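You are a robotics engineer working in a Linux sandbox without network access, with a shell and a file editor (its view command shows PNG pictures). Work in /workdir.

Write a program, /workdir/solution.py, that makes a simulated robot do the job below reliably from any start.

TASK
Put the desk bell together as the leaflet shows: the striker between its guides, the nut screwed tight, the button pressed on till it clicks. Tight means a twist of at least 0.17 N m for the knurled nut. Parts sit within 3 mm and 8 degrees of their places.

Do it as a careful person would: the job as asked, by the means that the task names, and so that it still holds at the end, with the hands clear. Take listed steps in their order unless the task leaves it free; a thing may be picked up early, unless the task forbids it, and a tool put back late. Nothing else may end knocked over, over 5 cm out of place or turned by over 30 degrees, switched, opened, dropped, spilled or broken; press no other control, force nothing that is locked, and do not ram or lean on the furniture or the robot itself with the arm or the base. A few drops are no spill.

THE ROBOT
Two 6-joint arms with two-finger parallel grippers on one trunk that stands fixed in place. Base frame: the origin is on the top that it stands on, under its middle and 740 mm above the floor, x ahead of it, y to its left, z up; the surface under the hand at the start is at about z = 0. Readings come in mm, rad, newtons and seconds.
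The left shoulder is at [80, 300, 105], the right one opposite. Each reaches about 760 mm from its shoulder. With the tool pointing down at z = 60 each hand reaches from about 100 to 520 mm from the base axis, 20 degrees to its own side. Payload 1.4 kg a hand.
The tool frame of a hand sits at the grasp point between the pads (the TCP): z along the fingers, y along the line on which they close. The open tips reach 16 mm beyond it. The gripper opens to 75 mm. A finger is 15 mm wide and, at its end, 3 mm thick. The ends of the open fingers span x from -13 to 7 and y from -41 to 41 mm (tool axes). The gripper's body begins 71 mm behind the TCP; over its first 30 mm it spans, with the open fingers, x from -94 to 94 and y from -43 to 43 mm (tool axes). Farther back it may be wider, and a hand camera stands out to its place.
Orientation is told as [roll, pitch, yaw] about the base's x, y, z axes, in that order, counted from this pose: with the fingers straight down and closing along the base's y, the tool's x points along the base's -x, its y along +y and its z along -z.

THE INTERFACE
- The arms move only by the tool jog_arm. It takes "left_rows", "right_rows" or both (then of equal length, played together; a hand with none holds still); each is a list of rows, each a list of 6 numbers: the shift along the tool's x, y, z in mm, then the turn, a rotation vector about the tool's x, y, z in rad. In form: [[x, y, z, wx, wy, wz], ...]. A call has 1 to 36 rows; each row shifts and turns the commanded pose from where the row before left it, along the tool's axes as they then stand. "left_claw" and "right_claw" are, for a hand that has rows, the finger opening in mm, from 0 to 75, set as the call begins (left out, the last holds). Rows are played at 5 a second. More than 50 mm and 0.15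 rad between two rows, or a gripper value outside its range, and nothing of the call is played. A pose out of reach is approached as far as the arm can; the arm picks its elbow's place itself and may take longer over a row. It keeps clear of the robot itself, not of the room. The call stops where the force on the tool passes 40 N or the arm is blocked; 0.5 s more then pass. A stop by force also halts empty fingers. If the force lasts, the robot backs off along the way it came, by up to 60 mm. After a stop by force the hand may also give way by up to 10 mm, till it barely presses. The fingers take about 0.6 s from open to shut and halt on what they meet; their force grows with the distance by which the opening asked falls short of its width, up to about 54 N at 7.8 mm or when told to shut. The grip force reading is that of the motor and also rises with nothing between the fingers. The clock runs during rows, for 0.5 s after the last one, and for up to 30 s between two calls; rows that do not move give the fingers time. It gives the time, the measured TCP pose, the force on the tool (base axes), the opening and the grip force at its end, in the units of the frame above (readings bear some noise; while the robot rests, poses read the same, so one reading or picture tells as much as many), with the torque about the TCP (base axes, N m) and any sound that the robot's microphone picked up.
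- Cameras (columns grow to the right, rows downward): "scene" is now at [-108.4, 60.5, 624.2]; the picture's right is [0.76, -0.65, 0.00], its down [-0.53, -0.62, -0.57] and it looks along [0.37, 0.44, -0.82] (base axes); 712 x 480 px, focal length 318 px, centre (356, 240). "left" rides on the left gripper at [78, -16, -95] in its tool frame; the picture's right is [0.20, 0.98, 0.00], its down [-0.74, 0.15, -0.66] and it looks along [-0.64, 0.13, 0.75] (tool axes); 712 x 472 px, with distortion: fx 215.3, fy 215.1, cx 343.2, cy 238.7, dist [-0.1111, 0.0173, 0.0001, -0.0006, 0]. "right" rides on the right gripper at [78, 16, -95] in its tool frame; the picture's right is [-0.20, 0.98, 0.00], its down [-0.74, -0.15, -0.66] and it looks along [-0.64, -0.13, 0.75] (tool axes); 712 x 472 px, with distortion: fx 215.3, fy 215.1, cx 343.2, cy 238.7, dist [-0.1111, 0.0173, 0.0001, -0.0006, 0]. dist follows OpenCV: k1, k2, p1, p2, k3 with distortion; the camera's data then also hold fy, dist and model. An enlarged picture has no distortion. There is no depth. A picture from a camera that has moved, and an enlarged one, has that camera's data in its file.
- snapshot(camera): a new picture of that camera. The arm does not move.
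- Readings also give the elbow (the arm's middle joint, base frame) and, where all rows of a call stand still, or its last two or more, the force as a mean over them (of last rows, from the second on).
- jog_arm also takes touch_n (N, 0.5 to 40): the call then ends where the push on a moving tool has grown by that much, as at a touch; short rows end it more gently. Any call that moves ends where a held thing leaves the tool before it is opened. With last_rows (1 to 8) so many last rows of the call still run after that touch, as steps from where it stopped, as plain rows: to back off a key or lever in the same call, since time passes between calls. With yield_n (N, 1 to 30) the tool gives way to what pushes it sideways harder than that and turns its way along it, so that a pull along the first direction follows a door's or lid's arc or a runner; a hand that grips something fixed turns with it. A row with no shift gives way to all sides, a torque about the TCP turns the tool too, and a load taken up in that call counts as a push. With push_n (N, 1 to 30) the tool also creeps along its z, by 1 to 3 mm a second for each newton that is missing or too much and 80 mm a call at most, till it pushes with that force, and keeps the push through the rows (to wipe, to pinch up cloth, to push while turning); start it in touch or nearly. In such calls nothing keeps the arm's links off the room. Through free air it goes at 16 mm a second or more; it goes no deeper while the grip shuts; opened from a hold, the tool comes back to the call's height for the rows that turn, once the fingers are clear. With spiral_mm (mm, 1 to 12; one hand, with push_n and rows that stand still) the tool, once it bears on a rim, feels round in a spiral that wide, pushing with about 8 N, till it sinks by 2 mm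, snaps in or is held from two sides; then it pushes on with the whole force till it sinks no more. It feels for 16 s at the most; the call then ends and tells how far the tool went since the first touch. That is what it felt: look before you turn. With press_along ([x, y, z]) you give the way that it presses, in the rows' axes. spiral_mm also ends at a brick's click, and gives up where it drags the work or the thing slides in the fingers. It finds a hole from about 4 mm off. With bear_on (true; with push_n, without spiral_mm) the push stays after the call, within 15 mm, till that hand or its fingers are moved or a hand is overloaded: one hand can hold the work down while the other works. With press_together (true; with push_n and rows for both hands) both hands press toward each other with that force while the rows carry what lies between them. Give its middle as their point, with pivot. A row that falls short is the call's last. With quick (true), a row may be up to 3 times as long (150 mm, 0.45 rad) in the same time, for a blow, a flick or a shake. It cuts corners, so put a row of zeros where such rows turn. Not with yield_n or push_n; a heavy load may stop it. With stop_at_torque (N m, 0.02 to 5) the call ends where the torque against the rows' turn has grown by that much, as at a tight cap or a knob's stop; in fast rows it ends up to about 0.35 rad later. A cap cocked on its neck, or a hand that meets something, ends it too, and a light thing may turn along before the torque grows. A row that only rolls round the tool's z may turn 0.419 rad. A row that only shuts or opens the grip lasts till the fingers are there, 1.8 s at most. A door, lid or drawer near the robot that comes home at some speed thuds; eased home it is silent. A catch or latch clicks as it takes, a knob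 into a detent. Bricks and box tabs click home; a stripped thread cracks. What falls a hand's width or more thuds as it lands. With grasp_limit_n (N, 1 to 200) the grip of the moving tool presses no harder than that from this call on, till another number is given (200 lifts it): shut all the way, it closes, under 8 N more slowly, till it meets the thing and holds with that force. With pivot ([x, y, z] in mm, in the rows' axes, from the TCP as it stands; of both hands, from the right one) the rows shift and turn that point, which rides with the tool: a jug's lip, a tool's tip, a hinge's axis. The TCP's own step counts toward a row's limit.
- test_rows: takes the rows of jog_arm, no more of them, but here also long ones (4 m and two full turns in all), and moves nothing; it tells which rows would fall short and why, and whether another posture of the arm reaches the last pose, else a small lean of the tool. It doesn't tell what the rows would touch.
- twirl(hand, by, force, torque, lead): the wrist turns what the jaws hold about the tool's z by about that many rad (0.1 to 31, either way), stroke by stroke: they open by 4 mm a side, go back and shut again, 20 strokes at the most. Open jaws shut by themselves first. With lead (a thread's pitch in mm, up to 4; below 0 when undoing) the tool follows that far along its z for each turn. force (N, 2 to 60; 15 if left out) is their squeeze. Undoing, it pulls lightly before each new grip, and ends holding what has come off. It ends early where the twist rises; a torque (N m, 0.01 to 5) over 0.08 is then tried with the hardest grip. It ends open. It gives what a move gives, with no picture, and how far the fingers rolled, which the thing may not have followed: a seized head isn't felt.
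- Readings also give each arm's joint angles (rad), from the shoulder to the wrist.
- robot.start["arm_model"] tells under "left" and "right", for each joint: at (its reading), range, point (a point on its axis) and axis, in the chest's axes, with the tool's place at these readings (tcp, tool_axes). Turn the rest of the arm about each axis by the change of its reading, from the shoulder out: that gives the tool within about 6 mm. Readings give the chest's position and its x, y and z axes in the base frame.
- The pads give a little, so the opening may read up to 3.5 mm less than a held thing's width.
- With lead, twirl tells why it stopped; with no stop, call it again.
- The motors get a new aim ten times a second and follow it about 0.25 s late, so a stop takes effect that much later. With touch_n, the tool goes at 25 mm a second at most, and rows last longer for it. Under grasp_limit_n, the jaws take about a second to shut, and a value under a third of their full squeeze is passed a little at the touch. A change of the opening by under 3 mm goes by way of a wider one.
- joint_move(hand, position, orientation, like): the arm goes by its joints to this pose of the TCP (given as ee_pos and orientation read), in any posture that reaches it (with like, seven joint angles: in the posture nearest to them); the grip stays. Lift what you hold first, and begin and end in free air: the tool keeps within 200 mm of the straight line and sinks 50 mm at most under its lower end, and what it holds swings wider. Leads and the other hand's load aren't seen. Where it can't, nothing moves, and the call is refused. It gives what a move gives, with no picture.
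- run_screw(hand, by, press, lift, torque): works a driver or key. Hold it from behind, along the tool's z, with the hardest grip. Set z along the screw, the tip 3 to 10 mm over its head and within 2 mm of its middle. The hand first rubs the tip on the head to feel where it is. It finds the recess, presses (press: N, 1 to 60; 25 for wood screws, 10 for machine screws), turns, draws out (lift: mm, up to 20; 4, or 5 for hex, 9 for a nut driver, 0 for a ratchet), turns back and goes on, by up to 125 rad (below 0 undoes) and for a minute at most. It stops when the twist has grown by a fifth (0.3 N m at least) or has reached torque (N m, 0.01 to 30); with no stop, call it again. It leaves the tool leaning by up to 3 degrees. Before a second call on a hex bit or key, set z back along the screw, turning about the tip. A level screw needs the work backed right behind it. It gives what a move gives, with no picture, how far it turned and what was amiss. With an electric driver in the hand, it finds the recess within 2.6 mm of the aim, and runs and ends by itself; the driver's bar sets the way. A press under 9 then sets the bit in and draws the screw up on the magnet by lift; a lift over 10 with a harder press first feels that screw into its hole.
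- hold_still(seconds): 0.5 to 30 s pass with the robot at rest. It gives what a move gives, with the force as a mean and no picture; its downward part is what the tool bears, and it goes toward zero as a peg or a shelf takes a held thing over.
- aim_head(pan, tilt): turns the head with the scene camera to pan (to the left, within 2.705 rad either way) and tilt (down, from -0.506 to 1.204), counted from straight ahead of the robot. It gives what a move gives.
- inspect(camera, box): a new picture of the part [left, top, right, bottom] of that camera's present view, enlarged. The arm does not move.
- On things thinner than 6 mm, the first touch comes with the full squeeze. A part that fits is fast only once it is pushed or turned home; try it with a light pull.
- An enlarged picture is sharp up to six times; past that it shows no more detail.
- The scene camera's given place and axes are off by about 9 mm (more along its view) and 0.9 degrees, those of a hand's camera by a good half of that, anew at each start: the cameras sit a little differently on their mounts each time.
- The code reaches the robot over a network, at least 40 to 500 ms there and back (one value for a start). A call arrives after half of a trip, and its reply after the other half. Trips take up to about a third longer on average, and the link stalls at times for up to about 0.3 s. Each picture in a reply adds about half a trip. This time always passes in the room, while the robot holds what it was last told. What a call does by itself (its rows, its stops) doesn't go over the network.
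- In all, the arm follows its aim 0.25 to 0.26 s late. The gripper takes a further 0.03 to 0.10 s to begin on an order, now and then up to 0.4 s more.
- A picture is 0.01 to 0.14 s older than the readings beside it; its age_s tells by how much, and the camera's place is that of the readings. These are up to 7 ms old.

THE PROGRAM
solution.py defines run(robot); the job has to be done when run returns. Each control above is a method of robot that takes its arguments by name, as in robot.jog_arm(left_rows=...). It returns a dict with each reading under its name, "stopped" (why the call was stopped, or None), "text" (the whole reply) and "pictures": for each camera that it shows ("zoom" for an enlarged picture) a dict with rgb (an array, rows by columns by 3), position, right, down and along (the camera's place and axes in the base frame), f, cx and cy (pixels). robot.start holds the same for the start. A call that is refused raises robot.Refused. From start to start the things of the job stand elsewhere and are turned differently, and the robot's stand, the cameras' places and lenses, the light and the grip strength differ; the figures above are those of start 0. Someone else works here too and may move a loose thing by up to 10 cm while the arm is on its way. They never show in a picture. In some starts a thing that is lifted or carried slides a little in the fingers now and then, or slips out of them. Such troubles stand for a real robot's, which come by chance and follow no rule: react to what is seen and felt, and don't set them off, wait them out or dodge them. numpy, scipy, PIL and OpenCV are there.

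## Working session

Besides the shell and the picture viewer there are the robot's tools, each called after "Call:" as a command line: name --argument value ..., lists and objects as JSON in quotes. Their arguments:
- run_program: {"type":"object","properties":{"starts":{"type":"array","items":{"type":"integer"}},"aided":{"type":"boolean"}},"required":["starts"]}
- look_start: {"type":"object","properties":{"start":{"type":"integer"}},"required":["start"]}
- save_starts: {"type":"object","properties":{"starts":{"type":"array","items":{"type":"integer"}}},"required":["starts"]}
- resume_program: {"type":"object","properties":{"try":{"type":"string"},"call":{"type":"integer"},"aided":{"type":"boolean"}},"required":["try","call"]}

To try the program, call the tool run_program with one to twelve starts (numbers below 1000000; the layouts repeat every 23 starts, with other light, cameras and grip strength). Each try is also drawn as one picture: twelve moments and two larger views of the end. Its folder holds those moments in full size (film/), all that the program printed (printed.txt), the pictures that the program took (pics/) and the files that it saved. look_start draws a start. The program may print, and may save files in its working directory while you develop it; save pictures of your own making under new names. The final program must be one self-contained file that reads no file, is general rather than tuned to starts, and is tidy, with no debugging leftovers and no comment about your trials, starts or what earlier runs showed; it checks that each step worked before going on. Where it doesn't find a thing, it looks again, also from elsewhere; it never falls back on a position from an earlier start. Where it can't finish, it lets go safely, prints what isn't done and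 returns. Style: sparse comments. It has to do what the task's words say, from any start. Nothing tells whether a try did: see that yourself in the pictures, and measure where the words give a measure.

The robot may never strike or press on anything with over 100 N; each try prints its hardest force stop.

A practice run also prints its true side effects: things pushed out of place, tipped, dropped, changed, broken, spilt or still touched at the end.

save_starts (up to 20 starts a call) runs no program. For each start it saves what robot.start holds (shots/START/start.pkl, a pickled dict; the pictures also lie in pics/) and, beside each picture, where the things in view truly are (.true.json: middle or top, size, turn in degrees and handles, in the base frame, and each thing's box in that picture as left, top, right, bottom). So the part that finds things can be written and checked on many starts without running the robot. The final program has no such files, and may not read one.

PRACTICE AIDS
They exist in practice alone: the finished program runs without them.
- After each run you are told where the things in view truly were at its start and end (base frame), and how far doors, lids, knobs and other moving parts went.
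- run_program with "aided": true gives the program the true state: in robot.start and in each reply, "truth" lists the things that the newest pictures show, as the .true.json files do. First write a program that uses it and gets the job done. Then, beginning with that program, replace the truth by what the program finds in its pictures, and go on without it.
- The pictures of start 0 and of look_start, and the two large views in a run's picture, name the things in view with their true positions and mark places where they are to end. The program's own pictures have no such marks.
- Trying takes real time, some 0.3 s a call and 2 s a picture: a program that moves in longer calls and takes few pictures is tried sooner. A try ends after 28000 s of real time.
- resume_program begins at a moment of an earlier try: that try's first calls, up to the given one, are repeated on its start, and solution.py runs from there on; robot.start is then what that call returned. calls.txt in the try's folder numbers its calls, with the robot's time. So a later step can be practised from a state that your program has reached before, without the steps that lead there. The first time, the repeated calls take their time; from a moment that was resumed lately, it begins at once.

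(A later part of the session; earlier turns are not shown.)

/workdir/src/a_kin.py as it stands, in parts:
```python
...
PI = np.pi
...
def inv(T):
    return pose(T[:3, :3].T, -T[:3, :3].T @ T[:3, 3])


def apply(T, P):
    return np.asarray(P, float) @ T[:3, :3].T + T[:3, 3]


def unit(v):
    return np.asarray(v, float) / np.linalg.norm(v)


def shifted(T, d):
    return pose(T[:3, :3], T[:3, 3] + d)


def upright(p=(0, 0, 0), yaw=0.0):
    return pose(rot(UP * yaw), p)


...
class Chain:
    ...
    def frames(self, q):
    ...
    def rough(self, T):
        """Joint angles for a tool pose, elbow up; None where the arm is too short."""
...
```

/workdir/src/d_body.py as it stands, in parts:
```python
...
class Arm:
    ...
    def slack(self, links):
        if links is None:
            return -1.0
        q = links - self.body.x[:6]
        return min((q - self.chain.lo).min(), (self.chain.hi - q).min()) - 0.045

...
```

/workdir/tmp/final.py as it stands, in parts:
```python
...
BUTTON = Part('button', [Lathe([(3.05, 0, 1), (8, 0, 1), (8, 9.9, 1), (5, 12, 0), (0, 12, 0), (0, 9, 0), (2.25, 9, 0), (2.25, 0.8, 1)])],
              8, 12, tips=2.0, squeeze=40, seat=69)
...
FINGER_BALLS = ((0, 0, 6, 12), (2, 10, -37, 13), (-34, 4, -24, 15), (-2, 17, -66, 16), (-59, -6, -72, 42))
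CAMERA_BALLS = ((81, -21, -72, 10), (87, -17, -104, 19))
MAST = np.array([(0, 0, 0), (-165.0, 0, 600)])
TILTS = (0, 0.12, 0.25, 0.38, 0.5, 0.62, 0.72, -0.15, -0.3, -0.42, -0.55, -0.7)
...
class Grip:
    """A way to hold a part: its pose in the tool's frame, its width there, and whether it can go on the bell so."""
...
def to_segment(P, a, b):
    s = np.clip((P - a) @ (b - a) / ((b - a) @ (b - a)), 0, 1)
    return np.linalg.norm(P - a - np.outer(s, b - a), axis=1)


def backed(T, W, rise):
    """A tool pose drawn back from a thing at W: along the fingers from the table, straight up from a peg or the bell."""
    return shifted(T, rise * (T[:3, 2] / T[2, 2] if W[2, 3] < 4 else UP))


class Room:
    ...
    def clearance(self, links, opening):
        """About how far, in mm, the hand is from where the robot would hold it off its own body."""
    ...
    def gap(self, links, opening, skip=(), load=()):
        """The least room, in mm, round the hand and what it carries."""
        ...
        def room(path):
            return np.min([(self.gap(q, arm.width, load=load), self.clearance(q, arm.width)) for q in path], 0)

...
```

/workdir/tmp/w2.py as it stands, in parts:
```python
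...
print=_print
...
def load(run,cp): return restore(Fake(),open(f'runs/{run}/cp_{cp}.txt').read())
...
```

```bash
cd /workdir && cat > tmp/w6.py <<'E'
exec(open('tmp/w2.py').read().split("if __name__")[0])
job=load('066_start424','beforebutton'); arm=job.arm; room=job.room; ch=job.chain
job.places[BUTTON]=upright([39.8,161.8,0]); W=job.places[BUTTON]
arm.width=32
def which(links,opening):
    T, _, joints = ch.frames(links - arm.body.x[:6])
    balls = np.r_[[(x, s * (opening / 2 + y), z, r) for s in (-1, 1) for x, y, z, r in FINGER_BALLS], CAMERA_BALLS]
    P, base = apply(T, balls[:, :3]), np.r_[ch.base, 44]
    gaps = np.array([to_segment(P, base - [0, 71, 0], base + [0, 71, 0]) - 39, np.linalg.norm(P - joints[1], axis=1) - 44,
            to_segment(P, joints[1], joints[2]) - 27, to_segment(P, *MAST) - 65])-balls[:,3]
    o=np.argsort(gaps.ravel())[:3]
    return [(int(i//12),int(i%12),round(float(gaps.ravel()[i]),1)) for i in o]
import itertools
for opening,rolls in ((32,(0,-.2,.2)),(26,(0,-.2,.2)),(26,(0,-.2,.2,-.35,.35)),(3,(0,-.2,.2,-.4,.4))):
  rows=[]
  for t,r in itertools.product(TILTS+(-0.85,-1.0,0.85),rolls):
    grip=Grip(BUTTON,t,0,roll=r)
    back=inv(grip.pose)
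    for a in np.arange(-32,32)*PI/32:
        T=W@upright(yaw=a)@back
        l=ch.rough(T); h=ch.rough(backed(T,W,28))
        s=min(arm.slack(l),arm.slack(h))
        if s<-0.0: continue
        c=min(room.clearance(q,opening) for q in (l,h))
        g=min(room.gap(q,opening,[BUTTON]) for q in (l,h))
        rows.append((min(c,g,s*200),t,r,a,s,c,g,l,h))
  rows.sort(key=lambda r:-r[0])
  print(opening,rolls)
  for r in rows[:8]: print('%.1f tilt %.2f roll %.2f a %.2f slack %.3f clear %.1f gap %.1f'%r[:7],r[7],which(r[7],opening),which(r[8],opening)[:1])
E
./py tmp/w6.py
```

```text
32 (0, -0.2, 0.2)
2.1 tilt -0.30 roll -0.20 a 1.67 slack 0.224 clear 2.1 gap 2.7 [ 1.48  0.07  2.31  1.07  1.38 -0.05] [(0, 5, 2.1), (0, 6, 8.7), (1, 10, 9.3)] [(0, 5, 3.8)]
0.9 tilt -0.30 roll -0.20 a 1.77 slack 0.234 clear 0.9 gap 8.9 [1.44 0.05 2.32 1.06 1.36 0.  ] [(0, 5, 0.9), (0, 6, 5.4), (1, 10, 13.0)] [(0, 5, 1.6)]
-0.1 tilt -0.42 roll -0.20 a 1.77 slack 0.164 clear -0.1 gap 2.1 [ 1.45  0.18  2.25  1.13  1.36 -0.02] [(0, 5, -0.1), (3, 4, 9.6), (0, 6, 10.3)] [(0, 5, 5.8)]
-0.6 tilt -0.30 roll -0.20 a 1.87 slack 0.245 clear -0.6 gap 17.0 [1.4  0.04 2.34 1.04 1.34 0.06] [(0, 5, -0.1), (0, 6, 2.0), (0, 0, 17.1)] [(0, 5, -0.6)]
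-0.7 tilt -0.30 roll -0.20 a 1.57 slack 0.214 clear 3.3 gap -0.7 [ 1.52  0.08  2.29  1.08  1.4  -0.11] [(0, 5, 3.3), (1, 10, 6.5), (3, 4, 6.8)] [(0, 5, 5.9)]
-1.1 tilt -0.42 roll -0.20 a 1.87 slack 0.176 clear -1.1 gap 10.4 [1.4  0.16 2.27 1.11 1.34 0.04] [(0, 5, -1.1), (0, 6, 6.9), (3, 4, 15.6)] [(0, 5, 3.5)]
-1.4 tilt -0.55 roll -0.20 a 1.87 slack 0.097 clear -1.4 gap 3.6 [1.41 0.29 2.2  1.19 1.33 0.01] [(0, 5, -1.4), (3, 4, 9.1), (0, 6, 12.4)] [(0, 5, 9.2)]
-1.9 tilt -0.42 roll -0.20 a 1.96 slack 0.189 clear -1.9 gap 20.2 [1.36 0.14 2.29 1.1  1.32 0.09] [(0, 5, -1.9), (0, 6, 3.4), (0, 0, 18.1)] [(0, 5, 1.3)]
26 (0, -0.2, 0.2)
2.5 tilt -0.30 roll -0.20 a 1.67 slack 0.224 clear 2.5 gap 2.7 [ 1.48  0.07  2.31  1.07  1.38 -0.05] [(0, 5, 2.5), (0, 6, 8.6), (1, 10, 9.3)] [(0, 5, 4.3)]
1.6 tilt -0.30 roll -0.20 a 1.77 slack 0.234 clear 1.6 gap 8.9 [1.44 0.05 2.32 1.06 1.36 0.  ] [(0, 5, 1.6), (0, 6, 5.5), (1, 10, 13.0)] [(0, 5, 2.4)]
0.8 tilt -0.55 roll 0.20 a 2.85 slack 0.143 clear 0.8 gap 13.3 [1.13 0.18 2.35 1.13 1.29 0.82] [(0, 6, 0.8), (0, 5, 0.9), (0, 7, 2.1)] [(0, 5, 4.6)]
0.7 tilt -0.42 roll -0.20 a 1.77 slack 0.164 clear 0.7 gap 2.1 [ 1.45  0.18  2.25  1.13  1.36 -0.02] [(0, 5, 0.7), (0, 6, 10.5), (3, 4, 11.7)] [(0, 5, 6.5)]
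0.5 tilt -0.30 roll -0.20 a 1.87 slack 0.245 clear 0.5 gap 17.0 [1.4  0.04 2.34 1.04 1.34 0.06] [(0, 5, 0.9), (0, 6, 2.4), (0, 0, 15.0)] [(0, 5, 0.5)]
-0.0 tilt -0.42 roll -0.20 a 1.87 slack 0.176 clear -0.0 gap 10.4 [1.4  0.16 2.27 1.11 1.34 0.04] [(0, 5, -0.0), (0, 6, 7.3), (0, 0, 14.5)] [(0, 5, 4.6)]
-0.1 tilt -0.55 roll 0.20 a 2.75 slack 0.128 clear -0.1 gap 13.3 [1.18 0.2  2.31 1.15 1.32 0.77] [(0, 5, -0.1), (0, 6, 2.6), (0, 7, 6.1)] [(0, 5, 5.7)]
-0.2 tilt -0.55 roll -0.20 a 1.87 slack 0.097 clear -0.2 gap 3.6 [1.41 0.29 2.2  1.19 1.33 0.01] [(0, 5, -0.2), (3, 4, 11.4), (0, 6, 12.8)] [(0, 5, 10.2)]
26 (0, -0.2, 0.2, -0.35, 0.35)
4.1 tilt -0.30 roll -0.35 a 1.57 slack 0.180 clear 4.1 gap 5.0 [ 1.42  0.12  2.28  1.11  1.29 -0.25] [(0, 5, 4.1), (1, 10, 4.5), (2, 11, 7.6)] [(0, 5, 7.5)]
3.2 tilt -0.30 roll -0.35 a 1.67 slack 0.195 clear 3.2 gap 10.6 [ 1.38  0.1   2.3   1.09  1.27 -0.2 ] [(0, 5, 3.2), (1, 10, 4.7), (2, 11, 5.6)] [(0, 5, 5.3)]
2.5 tilt -0.30 roll -0.20 a 1.67 slack 0.224 clear 2.5 gap 2.7 [ 1.48  0.07  2.31  1.07  1.38 -0.05] [(0, 5, 2.5), (0, 6, 8.6), (1, 10, 9.3)] [(0, 5, 4.3)]
2.4 tilt -0.30 roll -0.35 a 1.77 slack 0.211 clear 2.4 gap 18.2 [ 1.34  0.07  2.33  1.07  1.25 -0.14] [(0, 5, 2.4), (2, 11, 5.1), (0, 6, 5.5)] [(0, 5, 3.0)]
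2.2 tilt -0.42 roll -0.35 a 1.67 slack 0.126 clear 2.2 gap 2.5 [ 1.4   0.21  2.23  1.16  1.28 -0.21] [(0, 5, 2.2), (3, 4, 10.5), (0, 0, 11.4)] [(0, 5, 9.5)]
2.1 tilt -0.30 roll -0.35 a 1.47 slack 0.166 clear 5.1 gap 2.1 [ 1.46  0.13  2.26  1.12  1.31 -0.31] [(0, 5, 5.1), (1, 10, 5.6), (3, 4, 7.5)] [(3, 4, 9.0)]
1.6 tilt -0.30 roll -0.20 a 1.77 slack 0.234 clear 1.6 gap 8.9 [1.44 0.05 2.32 1.06 1.36 0.  ] [(0, 5, 1.6), (0, 6, 5.5), (1, 10, 13.0)] [(0, 5, 2.4)]
1.4 tilt -0.42 roll -0.35 a 1.77 slack 0.142 clear 1.4 gap 9.9 [ 1.36  0.2   2.25  1.14  1.26 -0.16] [(0, 5, 1.4), (0, 6, 10.4), (2, 11, 12.3)] [(0, 5, 7.2)]
3 (0, -0.2, 0.2, -0.4, 0.4)
11.3 tilt -0.55 roll 0.20 a 2.75 slack 0.128 clear 11.3 gap 13.3 [1.18 0.2  2.31 1.15 1.32 0.77] [(0, 5, 11.3), (0, 6, 11.6), (0, 0, 14.3)] [(0, 5, 16.0)]
11.2 tilt -0.42 roll 0.40 a 2.95 slack 0.073 clear 11.2 gap 15.8 [1.23 0.19 2.29 1.21 1.4  1.07] [(0, 5, 11.2), (0, 7, 11.2), (0, 0, 14.0)] [(3, 11, 18.5)]
10.5 tilt -0.55 roll 0.20 a 2.65 slack 0.114 clear 10.5 gap 13.3 [1.23 0.23 2.28 1.17 1.34 0.73] [(0, 5, 10.5), (0, 6, 13.2), (0, 0, 13.5)] [(0, 5, 16.9)]
10.5 tilt -0.42 roll 0.40 a 2.85 slack 0.063 clear 10.5 gap 15.4 [1.27 0.21 2.26 1.22 1.43 1.03] [(0, 5, 10.5), (0, 0, 13.4), (0, 7, 14.7)] [(3, 11, 19.5)]
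10.0 tilt -0.55 roll 0.20 a 2.85 slack 0.143 clear 10.0 gap 13.3 [1.13 0.18 2.35 1.13 1.29 0.82] [(0, 6, 10.0), (0, 7, 11.9), (0, 5, 12.1)] [(0, 5, 15.1)]
9.8 tilt -0.42 roll 0.40 a 2.75 slack 0.053 clear 9.8 gap 17.6 [1.32 0.23 2.24 1.23 1.46 0.98] [(0, 5, 9.8), (0, 0, 12.7), (0, 7, 18.0)] [(0, 5, 21.6)]
9.7 tilt -0.42 roll 0.20 a 2.75 slack 0.167 clear 9.7 gap 28.4 [1.24 0.1  2.35 1.12 1.38 0.85] [(0, 6, 9.7), (0, 5, 9.9), (0, 0, 12.9)] [(0, 5, 13.1)]
9.7 tilt -0.55 roll 0.20 a 2.55 slack 0.100 clear 9.7 gap 13.3 [1.27 0.25 2.26 1.18 1.37 0.68] [(0, 5, 9.7), (0, 0, 12.7), (0, 6, 14.7)] [(0, 5, 17.8)]
```

```bash
cd /workdir && for d in runs/05[5-9]* runs/061* runs/066*; do if grep -q " lost " $d/log.txt 2>/dev/null && ! grep -q "PLAN\|CHOICE" $d/solution.py; then echo "== $d"; grep -E " lost | found (left|scene) [a-z]*[0-9]| found left |thud|^DONE|^FAILED" $d/log.txt | cut -c1-130 | head -12; fi; done
```

```text
== runs/061_start401
  89.2 found left striker 0.633 [177.65 400.97   0.  ] 175.949
 264.7 lost gong 26.200 [198.01  89.01  95.04]
 269.9 found left gong 0.560 [188.99  43.5   -0.  ] 0.000
DONE
== runs/061_start407
 337.6 lost nut 0.000 [258.51 323.72  95.51]
 343.4 found left nut 0.651 [220.85 287.46   0.  ] 0.001
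 450.3 lost nut 0.300 [334.18 260.96  85.8 ]
 500.3 found left nut 0.728 [246.54 231.44   0.  ] -0.002
DONE
== runs/061_start409
 316.6 SOUND/STOP jog_arm thud stopped in row 26 (left hand): the held thing left the tool; the commanded pose is now the measured
 317.6 lost nut 1.000 [252.95 190.09 205.4 ]
 322.8 found left nut 0.822 [266.35  23.16   0.  ] -0.000
DONE
== runs/061_start410
  63.3 found left foot 0.700 [484.97 313.35   0.  ] 0.000
 106.5 found left button 0.905 [137.42 384.93  -0.  ] 0.001
 756.9 SOUND/STOP jog_arm thud, thud stopped in row 27 (left hand): the held thing left the tool; the commanded pose is now the me
 757.9 lost plunger 0.000 [282.48 252.49 211.67]
 848.2 found left plunger0 0.711 [471.09 160.2    0.  ] 54.867
 990.0 found scene plunger0 0.658 [195.45 822.13  -0.  ] 78.430
1068.7 found left plunger0 0.642 [245.6  616.96   0.  ] -138.665
1109.7 found left plunger0 0.684 [283.72 710.2    0.  ] -113.944
1156.4 found left plunger0 0.656 [340.49 676.96  -0.  ] 45.697
1225.8 found left plunger0 0.692 [514.4  671.98   0.  ] -11.122
1269.3 found left plunger0 0.592 [343.76 677.53   0.  ] -130.935
1338.0 found left plunger0 0.651 [552.78 681.92   0.  ] -13.322
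== runs/066_start412
  63.8 found left foot 0.814 [271.22 251.19   0.  ] 0.000
 715.6 lost button 0.000 [260.82 266.59 101.83]
 722.4 found left button 0.957 [235.03 317.95   0.  ] -0.000
DONE
== runs/066_start413
 232.9 lost gong 14.600 [271.16 296.71  44.49]
 239.0 found left gong 0.589 [278.07 299.56   0.  ] 0.001
DONE
== runs/066_start414
 222.0 found left spacer 0.682 [374.09 473.34  -0.  ] 0.001
 253.6 lost spacer 0.000 [378.35 417.8  114.14]
 258.2 found left spacer 0.588 [309.39 581.12  -0.  ] -0.001
 311.9 SOUND/STOP jog_arm thud stopped in row 8 (left hand): the held thing left the tool; the commanded pose is now the measured 
 313.0 lost spacer 0.000 [340.47 522.38 116.47]
 317.9 found left spacer0 0.580 [430.55 602.68  -0.  ] 140.408
 350.9 found left spacer0 0.605 [460.08 672.81  -0.  ] -43.343
 398.1 found left spacer0 0.672 [281.77 637.11  -0.  ] -144.690
 444.1 found left spacer0 0.657 [283.26 638.    -0.  ] -145.035
 489.5 found left spacer0 0.595 [266.81 621.36  -0.  ] 35.137
 533.6 found left spacer0 0.571 [246.24 647.66  -0.  ] 31.036
 578.1 found left spacer0 0.555 [247.19 644.63  -0.  ] 30.540
== runs/066_start415
  81.6 found left striker 0.686 [450.46 425.69   0.  ] 32.681
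 230.7 lost gong 28.100 [231.17 224.44  97.63]
 234.6 found left gong 0.591 [244.49 214.57  -0.  ] -0.000
 576.2 found left plunger 0.639 [565.52 540.26   8.  ] -0.001
DONE
== runs/066_start416
 234.9 lost gong 27.300 [317.08 269.79 100.11]
 238.8 found left gong 0.718 [346.5  290.46  -0.  ] 0.000
DONE
== runs/066_start421
 105.4 lost striker 0.000 [283.77 453.    95.93]
 110.3 found left striker2 0.678 [350.6  448.78  -0.  ] 81.496
 159.9 found left striker0 0.643 [444.3  316.28   0.  ] 62.176
 208.3 found left striker2 0.654 [351.97 449.39  -0.  ] 82.025
 256.3 found left striker2 0.675 [350.92 448.63  -0.  ] 82.780
 326.4 found left striker2 0.685 [354.75 446.48   0.  ] 102.507
 425.2 found left striker2 0.728 [312.41 452.67  -0.  ] -166.062
 505.6 lost striker 0.000 [290.96 476.9   59.48]
 514.9 found left striker 0.664 [329.74 539.35   0.  ] -20.140
 760.5 found left gong 0.606 [248.69 126.04  -0.  ] -0.000
DONE
```

```bash
cd /workdir && cat tmp/w5.py; sed -n 1,400p runs/066_start414/log.txt | grep -n -v "held\|aside\|centred" | sed -n 25,110p | cut -c1-170
```

```text
from w2 import *
import glob
from multiprocessing import Pool
def one(d):
    job=load(d,'beforestriker'); arm=job.arm; out=[]
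    for part in ORDER:
        if part not in job.places: job.built[part]=part.seat; out.append(part.name[:3]+' ?'); continue
        arm.width=min(75,2*part.radius+16)
        plan=job.choose(grips(part),job.onward)
        if plan:
            grip,T=plan; st=job.bell_stance(grip)
            r=[np.hypot(*job.chain.frames(job.chain.rough(X))[2][4,:2]) for X in (T,st[1])]
            out.append('%s %.1f%s'%(part.name[:3],grip.tilt,' r%d'%min(r) if min(r)<110 else ''))
        else: out.append(part.name[:3]+' FERRY')
        job.places.pop(part); job.built[part]=part.seat
        if part is NUT:
            try:
                g,m,a=job.sweep(); out.append('sweep %.1f %.1f'%(g.tilt,a))
            except Failed: out.append('NO SWEEP')
    return d,out
if __name__=='__main__':
    ds={}
    for f in sorted(glob.glob('runs/05[0234]*/cp_beforestriker.txt')+glob.glob('runs/061*/cp_beforestriker.txt')):
        d=f.split('/')[1]
        if d!='061_start402': ds[int(d.split('start')[1])%23]=d
    with Pool(2) as p:
        for d,o in p.map(one,[ds[k] for k in sorted(ds)]): print(int(d.split('start')[1])%23,d,*o)
25: 113.4 [14] striker 0.736 True [341.99 419.93   0.08] 178.534 moved [ 0.52 -0.02  0.03] sur 3.873 scale 1.006
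26: 113.4 miss [ 4.78  1.71 -1.48] 3.534
27: 115.6 [15] striker 0.754 True [342.01 419.79   0.09] 178.469 moved [ 0.02 -0.14  0.02] sur 10.141 scale 1.005
28: 115.6 miss [ 4.93  1.9  -1.52] 3.768
29: 117.7 [16] striker 0.745 True [342.05 419.8    0.1 ] 178.506 moved [0.05 0.02 0.01] sur 1.262 scale 1.006
30: 117.7 miss [ 4.89  1.65 -1.42] 3.524
31: 119.8 [17] striker 0.747 True [342.1  419.82   0.11] 178.492 moved [0.04 0.01 0.01] sur 0.599 scale 1.005
32: 119.8 before [-4.86 -1.82 -1.25]
33: 123.9 shut 16.900 16.400
37: 146.3 AGAIN the striker has to be gripped anew
38: 150.5 grip striker 0 17.900 False [ 0.35  0.06  2.22  0.87  1.57 -0.7 ]
39: 160.9 [21] striker 0.695 True [282.   250.78   0.01] -60.175 moved [-1.38  1.39  0.01] sur 0.094 scale 1.002
40: 164.2 [22] striker 0.692 True [282.07 250.89   0.02] -60.188 moved [0.07 0.11 0.01] sur 0.990 scale 1.002
41: 167.3 [23] striker 0.712 True [281.63 250.53   0.03] -60.331 moved [-0.44 -0.36  0.01] sur 5.213 scale 1.000
42: 167.3 miss [-0.79  0.51 -0.56] -0.435
43: 167.3 before [-0.85 -0.44 -0.55]
44: 171.3 shut 16.500 16.300
48: 180.4 [27] foot 0.742 True [378.43 318.26  -0.02] -31.311 moved [ 0.63 -0.11 -0.02] sur 0.249 scale 0.999
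50: 184.0 [29] foot 0.719 True [377.51 319.35  -0.05] -31.339 moved [-0.93  1.09 -0.03] sur 25.500 scale 1.000
54: 188.2 [31] foot 0.740 True [377.47 319.4   -0.06] -31.344 moved [-0.04  0.05 -0.01] sur 0.659 scale 0.999
57: 190.7 [33] foot 0.673 True [377.31 318.66  -0.06] -31.313 moved [-0.17 -0.74  0.  ] sur 6.725 scale 1.000
58: 190.7 entered [-1.12 -0.77 -6.48] [-2.3, 0.1, 0.2]
60: 193.5 [35] foot 0.641 True [377.47 319.04  -0.03] -31.288 moved [0.17 0.38 0.03] sur 6.837 scale 1.003
62: 196.0 [37] foot 0.693 True [377.74 318.83  -0.01] -31.261 moved [ 0.27 -0.21  0.01] sur 1.853 scale 1.000
63: 196.0 seated [-0.7   0.18 13.14] 13.000 [0.7, -1.0, 5.1]
64: 201.3 [38] foot 0.727 True [377.62 318.77  -0.04] -31.261 moved [-0.12 -0.06 -0.03] sur 1.152 scale 0.998
65: 201.3 [39] on bell striker 0.653 [-0.13  0.55 12.48] [-0.92  0.37 14.03] [ 0.14  0.05 -0.16]
66:checkpoint beforespacer after call 130
67: 208.3 [40] spacer 0.748 True [423.66 443.03   0.01] 0.001 moved [0.04 0.54 0.01] sur 0.218 scale 1.003
68: 208.3 grip spacer 0 16.880 False [-0.38  0.68  1.3   1.17  1.57  0.02]
69: 212.4 [41] spacer 0.063 False [423.66 443.03   0.01] -157.499 moved [0. 0. 0.] sur 0.218 scale 1.000
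70: 212.4 [42] spacer 0.047 False [423.66 443.03   0.01] -157.499 moved [0. 0. 0.] sur 0.218 scale 1.107
71: 212.4 AGAIN the spacer is not where it was
72: 222.0 found left spacer 0.682 [374.09 473.34  -0.  ] 0.001
73: 231.0 [43] spacer 0.787 True [374.03 474.16   0.01] 0.001 moved [-0.06  0.81  0.01] sur 0.130 scale 1.003
74: 231.0 grip spacer 0 16.880 False [-0.52  0.55  1.51  1.09  1.57  0.07]
75: 234.9 [44] spacer 0.830 True [374.74 473.1    0.02] -146.249 moved [ 0.71 -1.06  0.01] sur 9.436 scale 1.007
76: 238.1 [45] spacer 0.822 True [374.85 473.09   0.04] -146.249 moved [ 0.12 -0.    0.02] sur 1.583 scale 1.006
77: 241.2 [46] spacer 0.825 True [374.7  472.9    0.04] -146.249 moved [-0.15 -0.19 -0.  ] sur 1.644 scale 1.002
78: 241.2 miss [ 0.14 -0.62  1.18] -0.599
79: 241.2 before [0.3  0.6  1.18]
80: 245.5 shut 15.800 16.200
85: 253.6 AGAIN the arm was stopped on its way
86: 253.6 lost spacer 0.000 [378.35 417.8  114.14]
87: 258.2 [49] match spacer0 0.677 [503.41 161.73  -0.  ] True 1.009 [-0.01  0.    0.    0.16]
88: 258.2 [50] match spacer 0.587 [309.38 581.11   0.  ] True 0.994 [-0.23 -0.02 -0.    0.12]
89: 258.2 [51] match spacer 0.588 [309.39 581.12  -0.  ] True 0.994 [-0.23 -0.02 -0.    0.12]
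90: 258.2 found left spacer 0.588 [309.39 581.12  -0.  ] -0.001
91: 271.7 [52] match spacer 0.820 [310.05 583.62   0.  ] True 1.010 [-0.33  0.   -0.01  0.15]
92: 277.4 [53] match spacer 0.739 [310.1  583.42   0.  ] True 1.015 [-0.17 -0.03 -0.    0.12]
93: 286.6 [54] match spacer 0.870 [311.36 582.59   0.  ] True 1.014 [-0.65  0.12  0.02  0.15]
94: 286.6 identify [('spacer', 0.82), ('spacer', 0.74), ('spacer', 0.87)]
95: 286.6 [55] spacer 0.879 True [311.   582.39   0.04] 0.002 moved [-0.36 -0.2   0.04] sur 3.072 scale 1.013
96: 289.4 grip spacer 0 16.880 False [-0.84  0.62  1.39  1.13  1.57 -0.05]
97: 294.8 [56] spacer 0.846 True [310.13 582.39   0.1 ] -134.998 moved [-0.87 -0.    0.05] sur 3.424 scale 1.010
98: 298.1 [57] spacer 0.841 True [309.96 582.49   0.13] -134.998 moved [-0.17  0.1   0.04] sur 5.031 scale 1.008
99: 301.2 [58] spacer 0.826 True [310.14 582.31   0.15] -134.998 moved [ 0.18 -0.18  0.02] sur 4.331 scale 1.009
100: 301.2 miss [-0.24 -1.05  0.34] -0.571
101: 301.2 before [0.95 0.56 0.34]
102: 305.1 shut 16.000 16.400
107: 313.0 AGAIN the arm was stopped on its way
108: 313.0 lost spacer 0.000 [340.47 522.38 116.47]
109: 317.9 [61] match spacer0 0.580 [430.55 602.68  -0.  ] True 0.994 [ 0.06 -0.01 -0.    0.18]
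110: 317.9 [62] match spacer0 0.550 [432.72 605.15  -0.  ] True 1.002 [-0.16 -0.04 -0.01  0.18]
111: 317.9 [63] match spacer0 0.572 [428.8  633.58  -0.  ] True 0.992 [-0.08  0.01  0.    0.14]
112: 317.9 found left spacer0 0.580 [430.55 602.68  -0.  ] 140.408
113: 345.3 identify []
114: 345.3 AGAIN the spacer is not to be made out
115: 350.9 [64] match spacer0 0.575 [427.39 604.77   0.  ] True 0.997 [ 0.04 -0.01 -0.    0.18]
116: 350.9 [65] match spacer0 0.605 [460.08 672.81  -0.  ] True 1.015 [-0.23 -0.02  0.01  0.16]
117: 350.9 found left spacer0 0.605 [460.08 672.81  -0.  ] -43.343
118: 378.7 identify []
119: 378.7 AGAIN the spacer is not to be made out
120: 398.1 [66] match spacer0 0.672 [281.77 637.11  -0.  ] True 0.965 [-0.35  0.    0.05  0.33]
121: 398.1 [67] match spacer0 0.666 [256.91 636.43  -0.  ] True 0.958 [-0.42 -0.17 -0.06  0.35]
122: 398.1 [68] match spacer0 0.574 [243.54 647.96  -0.  ] True 1.026 [-0.36 -0.16 -0.06  0.36]
123: 398.1 found left spacer0 0.672 [281.77 637.11  -0.  ] -144.690
124: 425.9 identify []
125: 425.9 AGAIN the spacer is not to be made out
126: 444.1 [69] match spacer0 0.657 [283.26 638.    -0.  ] True 1.008 [-0.24  0.03  0.06  0.34]
127: 444.1 [70] match spacer0 0.592 [245.23 647.91  -0.  ] True 1.013 [-0.37 -0.17 -0.07  0.35]
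128: 444.1 [71] match spacer0 0.551 [267.3  622.59  -0.  ] True 0.979 [-0.31 -0.02  0.04  0.31]
129: 444.1 found left spacer0 0.657 [283.26 638.    -0.  ] -145.035
130: 471.8 identify []
131: 471.8 AGAIN the spacer is not to be made out
132: 489.5 [72] match spacer0 0.689 [282.01 636.24  -0.  ] True 0.976 [-0.33  0.01  0.05  0.33]
```

```bash
cd /workdir && for d in runs/05[0-4]* runs/061* runs/066*; do if [ -f $d/log.txt ] && ! grep -q "PLAN\|CHOICE" $d/solution.py; then grep -E "has moved|not where it was" $d/log.txt | sed "s|^|$d |" | cut -c1-100; fi; done
```

```text
runs/054_start236  281.3 AGAIN the nut is not where it was
runs/054_start251   50.8 AGAIN the foot is not where it was
runs/054_start267  100.0 AGAIN the striker is not where it was
runs/061_start401   81.3 AGAIN the striker is not where it was
runs/061_start402   58.6 AGAIN the foot has moved
runs/061_start402   63.9 AGAIN the foot is not where it was
runs/061_start402   89.0 AGAIN the foot is not where it was
runs/061_start402  107.1 AGAIN the foot is not where it was
runs/061_start402  135.9 AGAIN the foot is not where it was
runs/061_start402  150.1 AGAIN the foot is not where it was
runs/061_start402  201.2 AGAIN the foot is not where it was
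runs/061_start402  213.6 AGAIN the foot is not where it was
runs/061_start402  222.9 AGAIN the foot is not where it was
runs/061_start402  233.4 AGAIN the foot is not where it was
runs/061_start402  243.5 AGAIN the foot is not where it was
runs/061_start402  253.7 AGAIN the foot is not where it was
runs/061_start402  263.7 AGAIN the foot is not where it was
runs/061_start402  273.7 AGAIN the foot is not where it was
runs/061_start402  283.5 AGAIN the foot is not where it was
runs/061_start402  294.1 AGAIN the foot is not where it was
runs/061_start402  304.7 AGAIN the foot is not where it was
runs/061_start402  315.3 AGAIN the foot is not where it was
runs/061_start402  325.4 AGAIN the foot is not where it was
runs/061_start402  335.8 AGAIN the foot is not where it was
runs/061_start402 FAILED the foot is not where it was
runs/061_start403  304.4 AGAIN the nut is not where it was
runs/061_start404   83.4 AGAIN the striker is not where it was
runs/061_start406  235.8 AGAIN the gong is not where it was
runs/061_start410   55.9 AGAIN the foot is not where it was
runs/061_start410 1043.0 AGAIN the plunger is not where it was
runs/061_start410 1100.9 AGAIN the plunger is not where it was
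runs/061_start410 1145.6 AGAIN the plunger is not where it was
runs/061_start410 1188.2 AGAIN the plunger is not where it was
runs/061_start410 1299.2 AGAIN the plunger is not where it was
runs/061_start410 1444.1 AGAIN the plunger is not where it was
runs/061_start410 1545.6 AGAIN the plunger is not where it was
runs/066_start412   57.0 AGAIN the foot is not where it was
runs/066_start414  212.4 AGAIN the spacer is not where it was
runs/066_start414  606.3 AGAIN the spacer is not where it was
runs/066_start414  966.5 AGAIN the spacer is not where it was
runs/066_start414 FAILED the spacer is not where it was
runs/066_start415   74.0 AGAIN the striker is not where it was
runs/066_start415  572.0 AGAIN the plunger is not where it was
runs/066_start421  152.9 AGAIN the striker is not where it was
runs/066_start421  249.4 AGAIN the striker is not where it was
runs/066_start421  315.9 AGAIN the striker is not where it was
runs/066_start421  749.2 AGAIN the gong is not where it was
```

```bash
cd /workdir && cat > tmp/w7.py <<'E'
exec(open('tmp/w6.py').read().split("import itertools")[0])
import itertools
for opening,rolls,offs in ((32,(0,-.2,.2),(-4,4)),(26,(0,-.2,.2),(-4,4)),(26,(0,-.2,.2,-.35,.35),(-4,4)),(22,(0,-.2,.2,-.35,.35),(-4,4))):
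  rows=[]
  for t,r,o in itertools.product(TILTS,rolls,offs):
    grip=Grip(BUTTON,t,0,(o,0,16,1),roll=r)
    back=inv(grip.pose)
    for a in np.arange(-16,16)*PI/16:
        T=W@upright(yaw=a)@back
        l=ch.rough(T); h=ch.rough(backed(T,W,28))
        s=min(arm.slack(l),arm.slack(h))
        if s<-0.0: continue
        c=min(room.clearance(q,opening) for q in (l,h))
        g=min(room.gap(q,opening,[BUTTON]) for q in (l,h))
        if g>0: rows.append((c,t,r,o,a,s,c,g,l,h))
  rows.sort(key=lambda r:-r[0])
  print(opening,rolls)
  for r in rows[:6]: print('%.1f tilt %.2f roll %.2f off %d a %.2f slack %.3f clear %.1f gap %.1f'%r[:8],r[8],which(r[8],opening),which(r[9],opening)[:1])
E
./py tmp/w7.py; for r in 061_start401 054_start240 053_start125 064_start401; do grep -h "body" runs/$r/log.txt | cut -c1-90; done; ls runs | awk -F'start' '{ if ($2%23==10) print }'
```

```text
32 (0, -0.2, 0.2)
4.2 tilt -0.30 roll -0.20 off -4 a 1.77 slack 0.233 clear 4.2 gap 6.8 [1.44 0.07 2.31 1.06 1.36 0.  ] [(0, 5, 4.2), (0, 6, 9.3), (3, 4, 13.3)] [(0, 5, 5.5)]
1.0 tilt -0.42 roll -0.20 off -4 a 1.96 slack 0.186 clear 1.0 gap 19.6 [1.36 0.16 2.28 1.1  1.32 0.08] [(0, 5, 1.0), (0, 6, 7.3), (3, 4, 20.2)] [(0, 5, 5.0)]
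1.0 tilt -0.30 roll -0.20 off -4 a 1.96 slack 0.256 clear 1.0 gap 25.8 [1.36 0.03 2.35 1.03 1.33 0.12] [(0, 5, 1.9), (0, 6, 2.3), (0, 0, 20.6)] [(0, 5, 1.0)]
0.8 tilt -0.55 roll -0.20 off -4 a 1.96 slack 0.106 clear 0.8 gap 12.9 [1.36 0.29 2.2  1.18 1.31 0.05] [(0, 5, 0.8), (0, 6, 12.9), (3, 4, 14.1)] [(0, 5, 10.5)]
0.7 tilt -0.30 roll 0.00 off -4 a 1.96 slack 0.240 clear 0.7 gap 8.9 [1.49 0.06 2.31 1.06 1.48 0.3 ] [(0, 5, 0.7), (0, 6, 5.3), (3, 4, 16.0)] [(0, 5, 2.7)]
0.1 tilt -0.55 roll 0.00 off -4 a 1.96 slack 0.095 clear 0.1 gap 4.9 [1.46 0.31 2.17 1.19 1.43 0.24] [(0, 5, 0.1), (3, 4, 7.1), (0, 6, 15.4)] [(3, 4, 5.7)]
26 (0, -0.2, 0.2)
4.9 tilt -0.30 roll -0.20 off -4 a 1.77 slack 0.233 clear 4.9 gap 6.8 [1.44 0.07 2.31 1.06 1.36 0.  ] [(0, 5, 4.9), (0, 6, 9.4), (3, 4, 15.4)] [(0, 5, 6.3)]
2.3 tilt -0.42 roll -0.20 off -4 a 1.96 slack 0.186 clear 2.3 gap 19.6 [1.36 0.16 2.28 1.1  1.32 0.08] [(0, 5, 2.3), (0, 6, 7.9), (0, 0, 18.0)] [(0, 5, 6.2)]
2.2 tilt -0.30 roll -0.20 off -4 a 1.96 slack 0.256 clear 2.2 gap 25.8 [1.36 0.03 2.35 1.03 1.33 0.12] [(0, 6, 3.0), (0, 5, 3.1), (0, 0, 18.4)] [(0, 5, 2.2)]
2.1 tilt -0.55 roll -0.20 off -4 a 1.96 slack 0.106 clear 2.1 gap 12.9 [1.36 0.29 2.2  1.18 1.31 0.05] [(0, 5, 2.1), (0, 6, 13.5), (3, 4, 16.6)] [(0, 5, 11.7)]
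2.1 tilt -0.30 roll 0.00 off -4 a 1.96 slack 0.240 clear 2.1 gap 8.9 [1.49 0.06 2.31 1.06 1.48 0.3 ] [(0, 5, 2.1), (0, 6, 6.1), (3, 4, 18.6)] [(0, 5, 4.1)]
1.7 tilt -0.55 roll 0.00 off -4 a 1.96 slack 0.095 clear 1.7 gap 4.9 [1.46 0.31 2.17 1.19 1.43 0.24] [(0, 5, 1.7), (3, 4, 9.7), (0, 6, 16.2)] [(3, 4, 8.6)]
26 (0, -0.2, 0.2, -0.35, 0.35)
7.6 tilt -0.30 roll -0.35 off -4 a 1.57 slack 0.179 clear 7.6 gap 1.8 [ 1.42  0.13  2.27  1.11  1.29 -0.25] [(0, 5, 7.6), (1, 10, 8.2), (3, 4, 9.1)] [(0, 5, 11.5)]
5.7 tilt -0.30 roll -0.35 off -4 a 1.77 slack 0.210 clear 5.7 gap 16.4 [ 1.34  0.09  2.31  1.07  1.25 -0.14] [(0, 5, 5.7), (2, 11, 8.1), (1, 10, 9.3)] [(0, 5, 6.9)]
4.9 tilt -0.30 roll -0.20 off -4 a 1.77 slack 0.233 clear 4.9 gap 6.8 [1.44 0.07 2.31 1.06 1.36 0.  ] [(0, 5, 4.9), (0, 6, 9.4), (3, 4, 15.4)] [(0, 5, 6.3)]
4.7 tilt -0.42 roll -0.35 off -4 a 1.77 slack 0.139 clear 4.7 gap 8.0 [ 1.36  0.21  2.24  1.14  1.26 -0.16] [(0, 5, 4.7), (3, 4, 14.3), (0, 6, 14.3)] [(0, 5, 11.1)]
3.0 tilt -0.42 roll -0.35 off -4 a 1.96 slack 0.173 clear 3.0 gap 22.7 [ 1.27  0.16  2.29  1.11  1.22 -0.06] [(0, 5, 3.0), (0, 6, 6.9), (2, 11, 15.8)] [(0, 5, 6.1)]
2.7 tilt -0.55 roll -0.35 off -4 a 1.96 slack 0.093 clear 2.7 gap 8.2 [ 1.28  0.3   2.21  1.18  1.22 -0.1 ] [(0, 5, 2.7), (0, 6, 12.5), (0, 0, 17.6)] [(0, 5, 11.7)]
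22 (0, -0.2, 0.2, -0.35, 0.35)
7.7 tilt -0.30 roll -0.35 off -4 a 1.57 slack 0.179 clear 7.7 gap 1.8 [ 1.42  0.13  2.27  1.11  1.29 -0.25] [(0, 5, 7.7), (1, 10, 8.2), (3, 4, 10.1)] [(0, 5, 11.7)]
6.1 tilt -0.30 roll -0.35 off -4 a 1.77 slack 0.210 clear 6.1 gap 16.4 [ 1.34  0.09  2.31  1.07  1.25 -0.14] [(0, 5, 6.1), (2, 11, 8.1), (1, 10, 9.3)] [(0, 5, 7.4)]
5.5 tilt -0.30 roll -0.20 off -4 a 1.77 slack 0.233 clear 5.5 gap 6.8 [1.44 0.07 2.31 1.06 1.36 0.  ] [(0, 5, 5.5), (0, 6, 9.6), (0, 0, 15.2)] [(0, 5, 6.8)]
5.2 tilt -0.42 roll -0.35 off -4 a 1.77 slack 0.139 clear 5.2 gap 8.0 [ 1.36  0.21  2.24  1.14  1.26 -0.16] [(0, 5, 5.2), (0, 0, 14.4), (0, 6, 14.4)] [(0, 5, 11.6)]
3.8 tilt -0.42 roll -0.35 off -4 a 1.96 slack 0.173 clear 3.8 gap 22.7 [ 1.27  0.16  2.29  1.11  1.22 -0.06] [(0, 5, 3.8), (0, 6, 7.3), (2, 11, 15.8)] [(0, 5, 6.9)]
3.6 tilt -0.55 roll -0.35 off -4 a 1.96 slack 0.093 clear 3.6 gap 8.2 [ 1.28  0.3   2.21  1.18  1.22 -0.1 ] [(0, 5, 3.6), (0, 6, 12.9), (0, 0, 16.2)] [(0, 5, 12.5)]
  68.0 body 7 [  0.01  -0.45 -22.21 -69.32  18.38  13.26   0.     0.51   1.88   7.1    7.5
 659.0 TEXT jog_arm ["left hand out of reach, approached as far as the arm can: row 1 (row
 667.4 TEXT jog_arm ["left hand out of reach, approached as far as the arm can: row 7 (row
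  78.8 body 6 [  0.49  -8.02 -19.86 -66.24  17.95  15.18   0.     0.96   2.     8.08   8.4
037_start125
052_start240
053_start240
061_start401
064_start401
066_start424grep: runs/054_start240/log.txt: No such file or directory
grep: runs/053_start125/log.txt: No such file or directory
```

```bash
cd /workdir && cat > tmp/w8.py <<'E'
exec(open('tmp/w6.py').read().split("import itertools")[0])
import itertools
for name,offs in (('side',[(0,14),(0,-14)]),('edge',[(16,0),(-16,0)])):
  rows=[]
  for t,r,o in itertools.product(TILTS,(0,-.2,.2),offs):
    grip=Grip(BUTTON,t,0,(*o,0,2),roll=r)
    back=inv(grip.pose)
    for a in np.arange(-16,16)*PI/16:
        T=W@upright(yaw=a)@back
        d=-unit((W@upright(yaw=a))[:3,:2]@o)
        P=[ch.rough(X) for X in (backed(T,W,20),T,shifted(T,25*d),shifted(T,50*d),backed(shifted(T,50*d),W,20))]
        s=min(map(arm.slack,P))
        if s<-0.0: continue
        c=min(room.clearance(q,3) for q in P)
        g=min(room.gap(q,3,[BUTTON]) for q in P)
        if g>0: rows.append((c,t,r,str(o),a,s,c,g,P[1],d))
  rows.sort(key=lambda r:-r[0])
  print(name)
  for r in rows[:10]: print('%.1f tilt %.2f roll %.2f off %s a %.2f slack %.3f clear %.1f gap %.1f'%r[:8],r[8],r[9])
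E
./py tmp/w8.py
```

```text
side
-1.0 tilt -0.55 roll 0.20 off (0, -14) a 2.75 slack 0.168 clear -1.0 gap 12.1 [1.13 0.18 2.36 1.15 1.34 0.73] [-0.38 -0.92 -0.  ]
-1.9 tilt -0.70 roll 0.00 off (0, -14) a 2.55 slack 0.146 clear -1.9 gap 3.2 [1.1  0.3  2.31 1.16 1.25 0.4 ] [-0.56 -0.83 -0.  ]
-2.5 tilt -0.55 roll 0.20 off (0, -14) a 2.55 slack 0.134 clear -2.5 gap 12.1 [1.23 0.23 2.29 1.18 1.39 0.64] [-0.56 -0.83 -0.  ]
-3.1 tilt -0.42 roll 0.20 off (0, -14) a 2.75 slack 0.207 clear -3.1 gap 18.4 [1.2  0.07 2.39 1.12 1.4  0.81] [-0.38 -0.92 -0.  ]
-3.1 tilt -0.55 roll -0.20 off (0, -14) a 2.16 slack 0.179 clear -3.1 gap 1.1 [1.21 0.23 2.28 1.14 1.28 0.09] [-0.83 -0.56 -0.  ]
-3.3 tilt -0.70 roll 0.00 off (0, -14) a 2.36 slack 0.107 clear -3.3 gap 3.2 [1.2  0.35 2.24 1.21 1.31 0.32] [-0.71 -0.71 -0.  ]
-3.4 tilt -0.55 roll 0.20 off (0, -14) a 2.36 slack 0.106 clear -3.4 gap 4.6 [1.32 0.27 2.24 1.2  1.45 0.55] [-0.71 -0.71 -0.  ]
-3.4 tilt -0.42 roll 0.20 off (0, -14) a 2.55 slack 0.185 clear -3.4 gap 14.8 [1.28 0.12 2.33 1.14 1.45 0.71] [-0.56 -0.83 -0.  ]
-3.5 tilt -0.55 roll 0.00 off (0, -14) a 2.36 slack 0.180 clear -3.5 gap 15.3 [1.22 0.21 2.3  1.14 1.35 0.38] [-0.71 -0.71 -0.  ]
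-4.2 tilt -0.30 roll 0.20 off (0, -14) a 2.55 slack 0.225 clear -4.2 gap 6.7 [1.34 0.02 2.37 1.1  1.51 0.77] [-0.56 -0.83 -0.  ]
edge
8.7 tilt -0.55 roll 0.20 off (16, 0) a 2.55 slack 0.101 clear 8.7 gap 12.1 [1.32 0.21 2.31 1.16 1.35 0.72] [ 0.83 -0.56 -0.  ]
8.0 tilt -0.55 roll 0.20 off (16, 0) a 2.75 slack 0.132 clear 8.0 gap 12.1 [1.23 0.17 2.36 1.13 1.29 0.82] [ 0.92 -0.38 -0.  ]
7.0 tilt -0.42 roll 0.20 off (16, 0) a 2.55 slack 0.162 clear 7.0 gap 21.0 [1.38 0.11 2.35 1.12 1.41 0.8 ] [ 0.83 -0.56 -0.  ]
6.6 tilt -0.42 roll 0.20 off (16, 0) a 2.75 slack 0.182 clear 6.6 gap 25.2 [1.3  0.06 2.39 1.1  1.36 0.91] [ 0.92 -0.38 -0.  ]
5.7 tilt -0.55 roll 0.20 off (16, 0) a 2.36 slack 0.074 clear 5.7 gap 12.1 [1.4  0.25 2.27 1.18 1.41 0.63] [ 0.71 -0.71 -0.  ]
5.5 tilt -0.30 roll 0.20 off (16, 0) a 2.75 slack 0.224 clear 5.5 gap 25.7 [ 1.37 -0.02  2.41  1.08  1.43  0.99] [ 0.92 -0.38 -0.  ]
5.4 tilt -0.30 roll 0.20 off (16, 0) a 2.55 slack 0.213 clear 5.4 gap 21.9 [1.44 0.01 2.38 1.1  1.47 0.87] [ 0.83 -0.56 -0.  ]
4.7 tilt -0.42 roll 0.20 off (16, 0) a 2.36 slack 0.144 clear 4.7 gap 17.5 [1.46 0.14 2.31 1.14 1.46 0.69] [ 0.71 -0.71 -0.  ]
4.7 tilt -0.55 roll -0.20 off (16, 0) a 0.00 slack 0.149 clear 4.7 gap 12.1 [ 2.24  0.14  2.4   1.11  1.88 -0.88] [-1. -0. -0.]
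4.5 tilt -0.55 roll 0.20 off (-16, 0) a 2.55 slack 0.124 clear 4.5 gap 12.1 [1.23 0.3  2.2  1.2  1.39 0.65] [-0.83  0.56 -0.  ]
```

```bash
cd /workdir && grep -n "TEXT\|grip \|STOP\|AGAIN" runs/061_start401/log.txt | cut -c1-330; grep -l "leant" runs/*/log.txt
```

```text
22:  76.6 grip striker 0 17.900 False [-0.39 -0.32  2.54  0.92  1.57  0.66]
25:  81.3 AGAIN the striker is not where it was
28:  94.4 grip striker -0.150 17.900 False [-0.49 -0.08  2.39  0.96  1.65 -0.54]
75: 155.6 grip spacer 0 16.880 False [ 0.51 -0.37  2.51  1.    1.57  0.51]
104: 202.7 grip washer 0 22 False [0.   0.56 1.49 1.09 1.57 0.59]
132: 247.1 grip gong 0 58 False [1.06 0.23 2.02 0.9  1.57 0.07]
143: 263.9 SOUND/STOP jog_arm None stopped in row 9 (left hand): the held thing left the tool; the commanded pose is now the measured one
144: 263.9 TEXT jog_arm ['stopped in row 9 (left hand): the held thing left the tool; the commanded pose is now the measured one']
145: 264.7 AGAIN the arm was stopped on its way
151: 274.8 grip gong 0 58 False [ 1.12  0.31  1.91  0.92  1.57 -0.06]
184: 337.3 grip nut 0 25.000 False [ 1.28 -0.13  2.39  0.88  1.57  0.29]
215: 390.7 regrip [ 2.88 -1.41  0.68] [-0.11 -0.5   0.64]
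220: 420.0 regrip [ 0.34 -0.02  0.77] [ 0.34 -0.02  0.77]
225: 452.8 regrip [ 2.17 -1.23  1.13] [ 0.49 -0.27 -0.07]
230: 483.5 regrip [ 1.01 -0.81  1.04] [0.21 0.07 1.08]
235: 514.4 regrip [ 0.24 -1.03  1.33] [ 0.68 -0.44  1.29]
240: 548.6 regrip [ 0.41 -0.58  0.59] [ 0.41 -0.58  0.59]
245: 585.5 regrip [ 1.16 -2.09  1.37] [ 0.66 -0.52  1.15]
251: 606.6 grip plunger 0.120 9.000 False [-0.18  0.6   1.27  1.16  1.57  0.02]
278: 651.3 grip button -0.150 16 False [ 1.67 -0.08  2.38  0.99  1.56  0.1 ]
279: 657.2 TEXT jog_arm ['the left forearm leant on something, up to 10 N']
280: 658.0 TEXT joint_move ['the left forearm leant on something, up to 9 N']
282: 659.0 TEXT jog_arm ["left hand out of reach, approached as far as the arm can: row 1 (row 1: the arm would meet the robot's body; short by 6.0 mm and 0.0 rad)", 'the left forearm leant on something, up to 5 N']
283: 659.8 TEXT joint_move ['the left forearm leant on something, up to 6 N']
284: 659.8 AGAIN the arm was stopped
285: 661.9 grip button -0.300 16 True [1.45 0.06 2.32 1.06 1.36 0.01]
286: 667.4 TEXT jog_arm ["left hand out of reach, approached as far as the arm can: row 7 (row 7: the arm would meet the robot's body; short by 4.0 mm and 0.0 rad)"]
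331: 736.2 SOUND/STOP jog_arm snap None
runs/061_start401/log.txt
```

```bash
cd /workdir && cat > tmp/w9.py <<'E'
exec(open('tmp/w6.py').read().split("import itertools")[0])
for q in ([1.67,-0.08,2.38,.99,1.56,.1],[1.45,.06,2.32,1.06,1.36,.01],[1.52,.08,2.3,1.08,1.4,-.11],[1.13,0.18,2.35,1.13,1.29,0.82]):
    T,ax,j=ch.frames(np.array(q)); print(q); print(j, np.hypot(*j[:,:2].T), to_segment(j,*MAST))
E
./py tmp/w9.py; grep -n "" runs/061_start401/calls.txt | sed -n '/65[0-9]\./p' | cut -c1-150 | head; ls runs/061_start401/film
```

```text
[1.67, -0.08, 2.38, 0.99, 1.56, 0.1]
[[ 59.8  299.9   64.1 ]
 [ 57.82 280.   105.  ]
 [ 59.84 301.   368.2 ]
 [ 37.87  79.4  249.72]
 [ 35.08  51.42 170.7 ]
 [ 39.11  95.52 141.62]] [305.8  285.9  306.89  87.97  62.24 103.22] [309.05 292.21 338.71 129.84  94.33 121.61]
[1.45, 0.06, 2.32, 1.06, 1.36, 0.01]
[[ 59.8  299.9   64.1 ]
 [ 62.21 280.04 105.  ]
 [ 64.05 264.31 368.57]
 [ 89.74  53.37 232.67]
 [ 91.66  37.49 150.34]
 [ 78.58  84.16 128.94]] [305.8  286.87 271.96 104.41  99.03 115.14] [309.05 293.49 308.7  157.54 133.61 138.47]
[1.52, 0.08, 2.3, 1.08, 1.4, -0.11]
[[ 59.8  299.9   64.1 ]
 [ 60.81 279.92 105.  ]
 [ 61.82 258.84 368.2 ]
 [ 72.69  46.62 232.31]
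 [ 73.41  32.29 149.66]
 [ 64.99  80.34 128.98]] [305.8  286.45 266.12  86.36  80.2  103.33] [309.05 292.98 302.86 139.7  115.09 125.84]
[1.13, 0.18, 2.35, 1.13, 1.29, 0.82]
[[ 59.8  299.9   64.1 ]
 [ 68.33 281.81 105.  ]
 [ 88.44 239.02 364.78]
 [169.5   67.39 198.65]
 [168.49  69.52 114.81]
 [137.85 111.6  104.91]] [305.8  289.98 254.86 182.41 182.27 177.36] [309.05 296.99 300.43 226.37 205.05 195.68]
508:508 650.5 s jog_arm
509:509 651.3 s joint_move
510:510 651.4 s inspect
511:511 651.6 s test_rows
512:512 651.7 s test_rows
513:513 651.8 s test_rows
514:514 651.8 s test_rows
515:515 651.9 s test_rows
516:516 652.0 s test_rows
517:517 652.1 s test_rows
00_0s.png
01_31s.png
02_55s.png
03_94s.png
04_133s.png
05_167s.png
06_237s.png
07_299s.png
08_420s.png
09_583s.png
10_651s.png
11_746s.png
```

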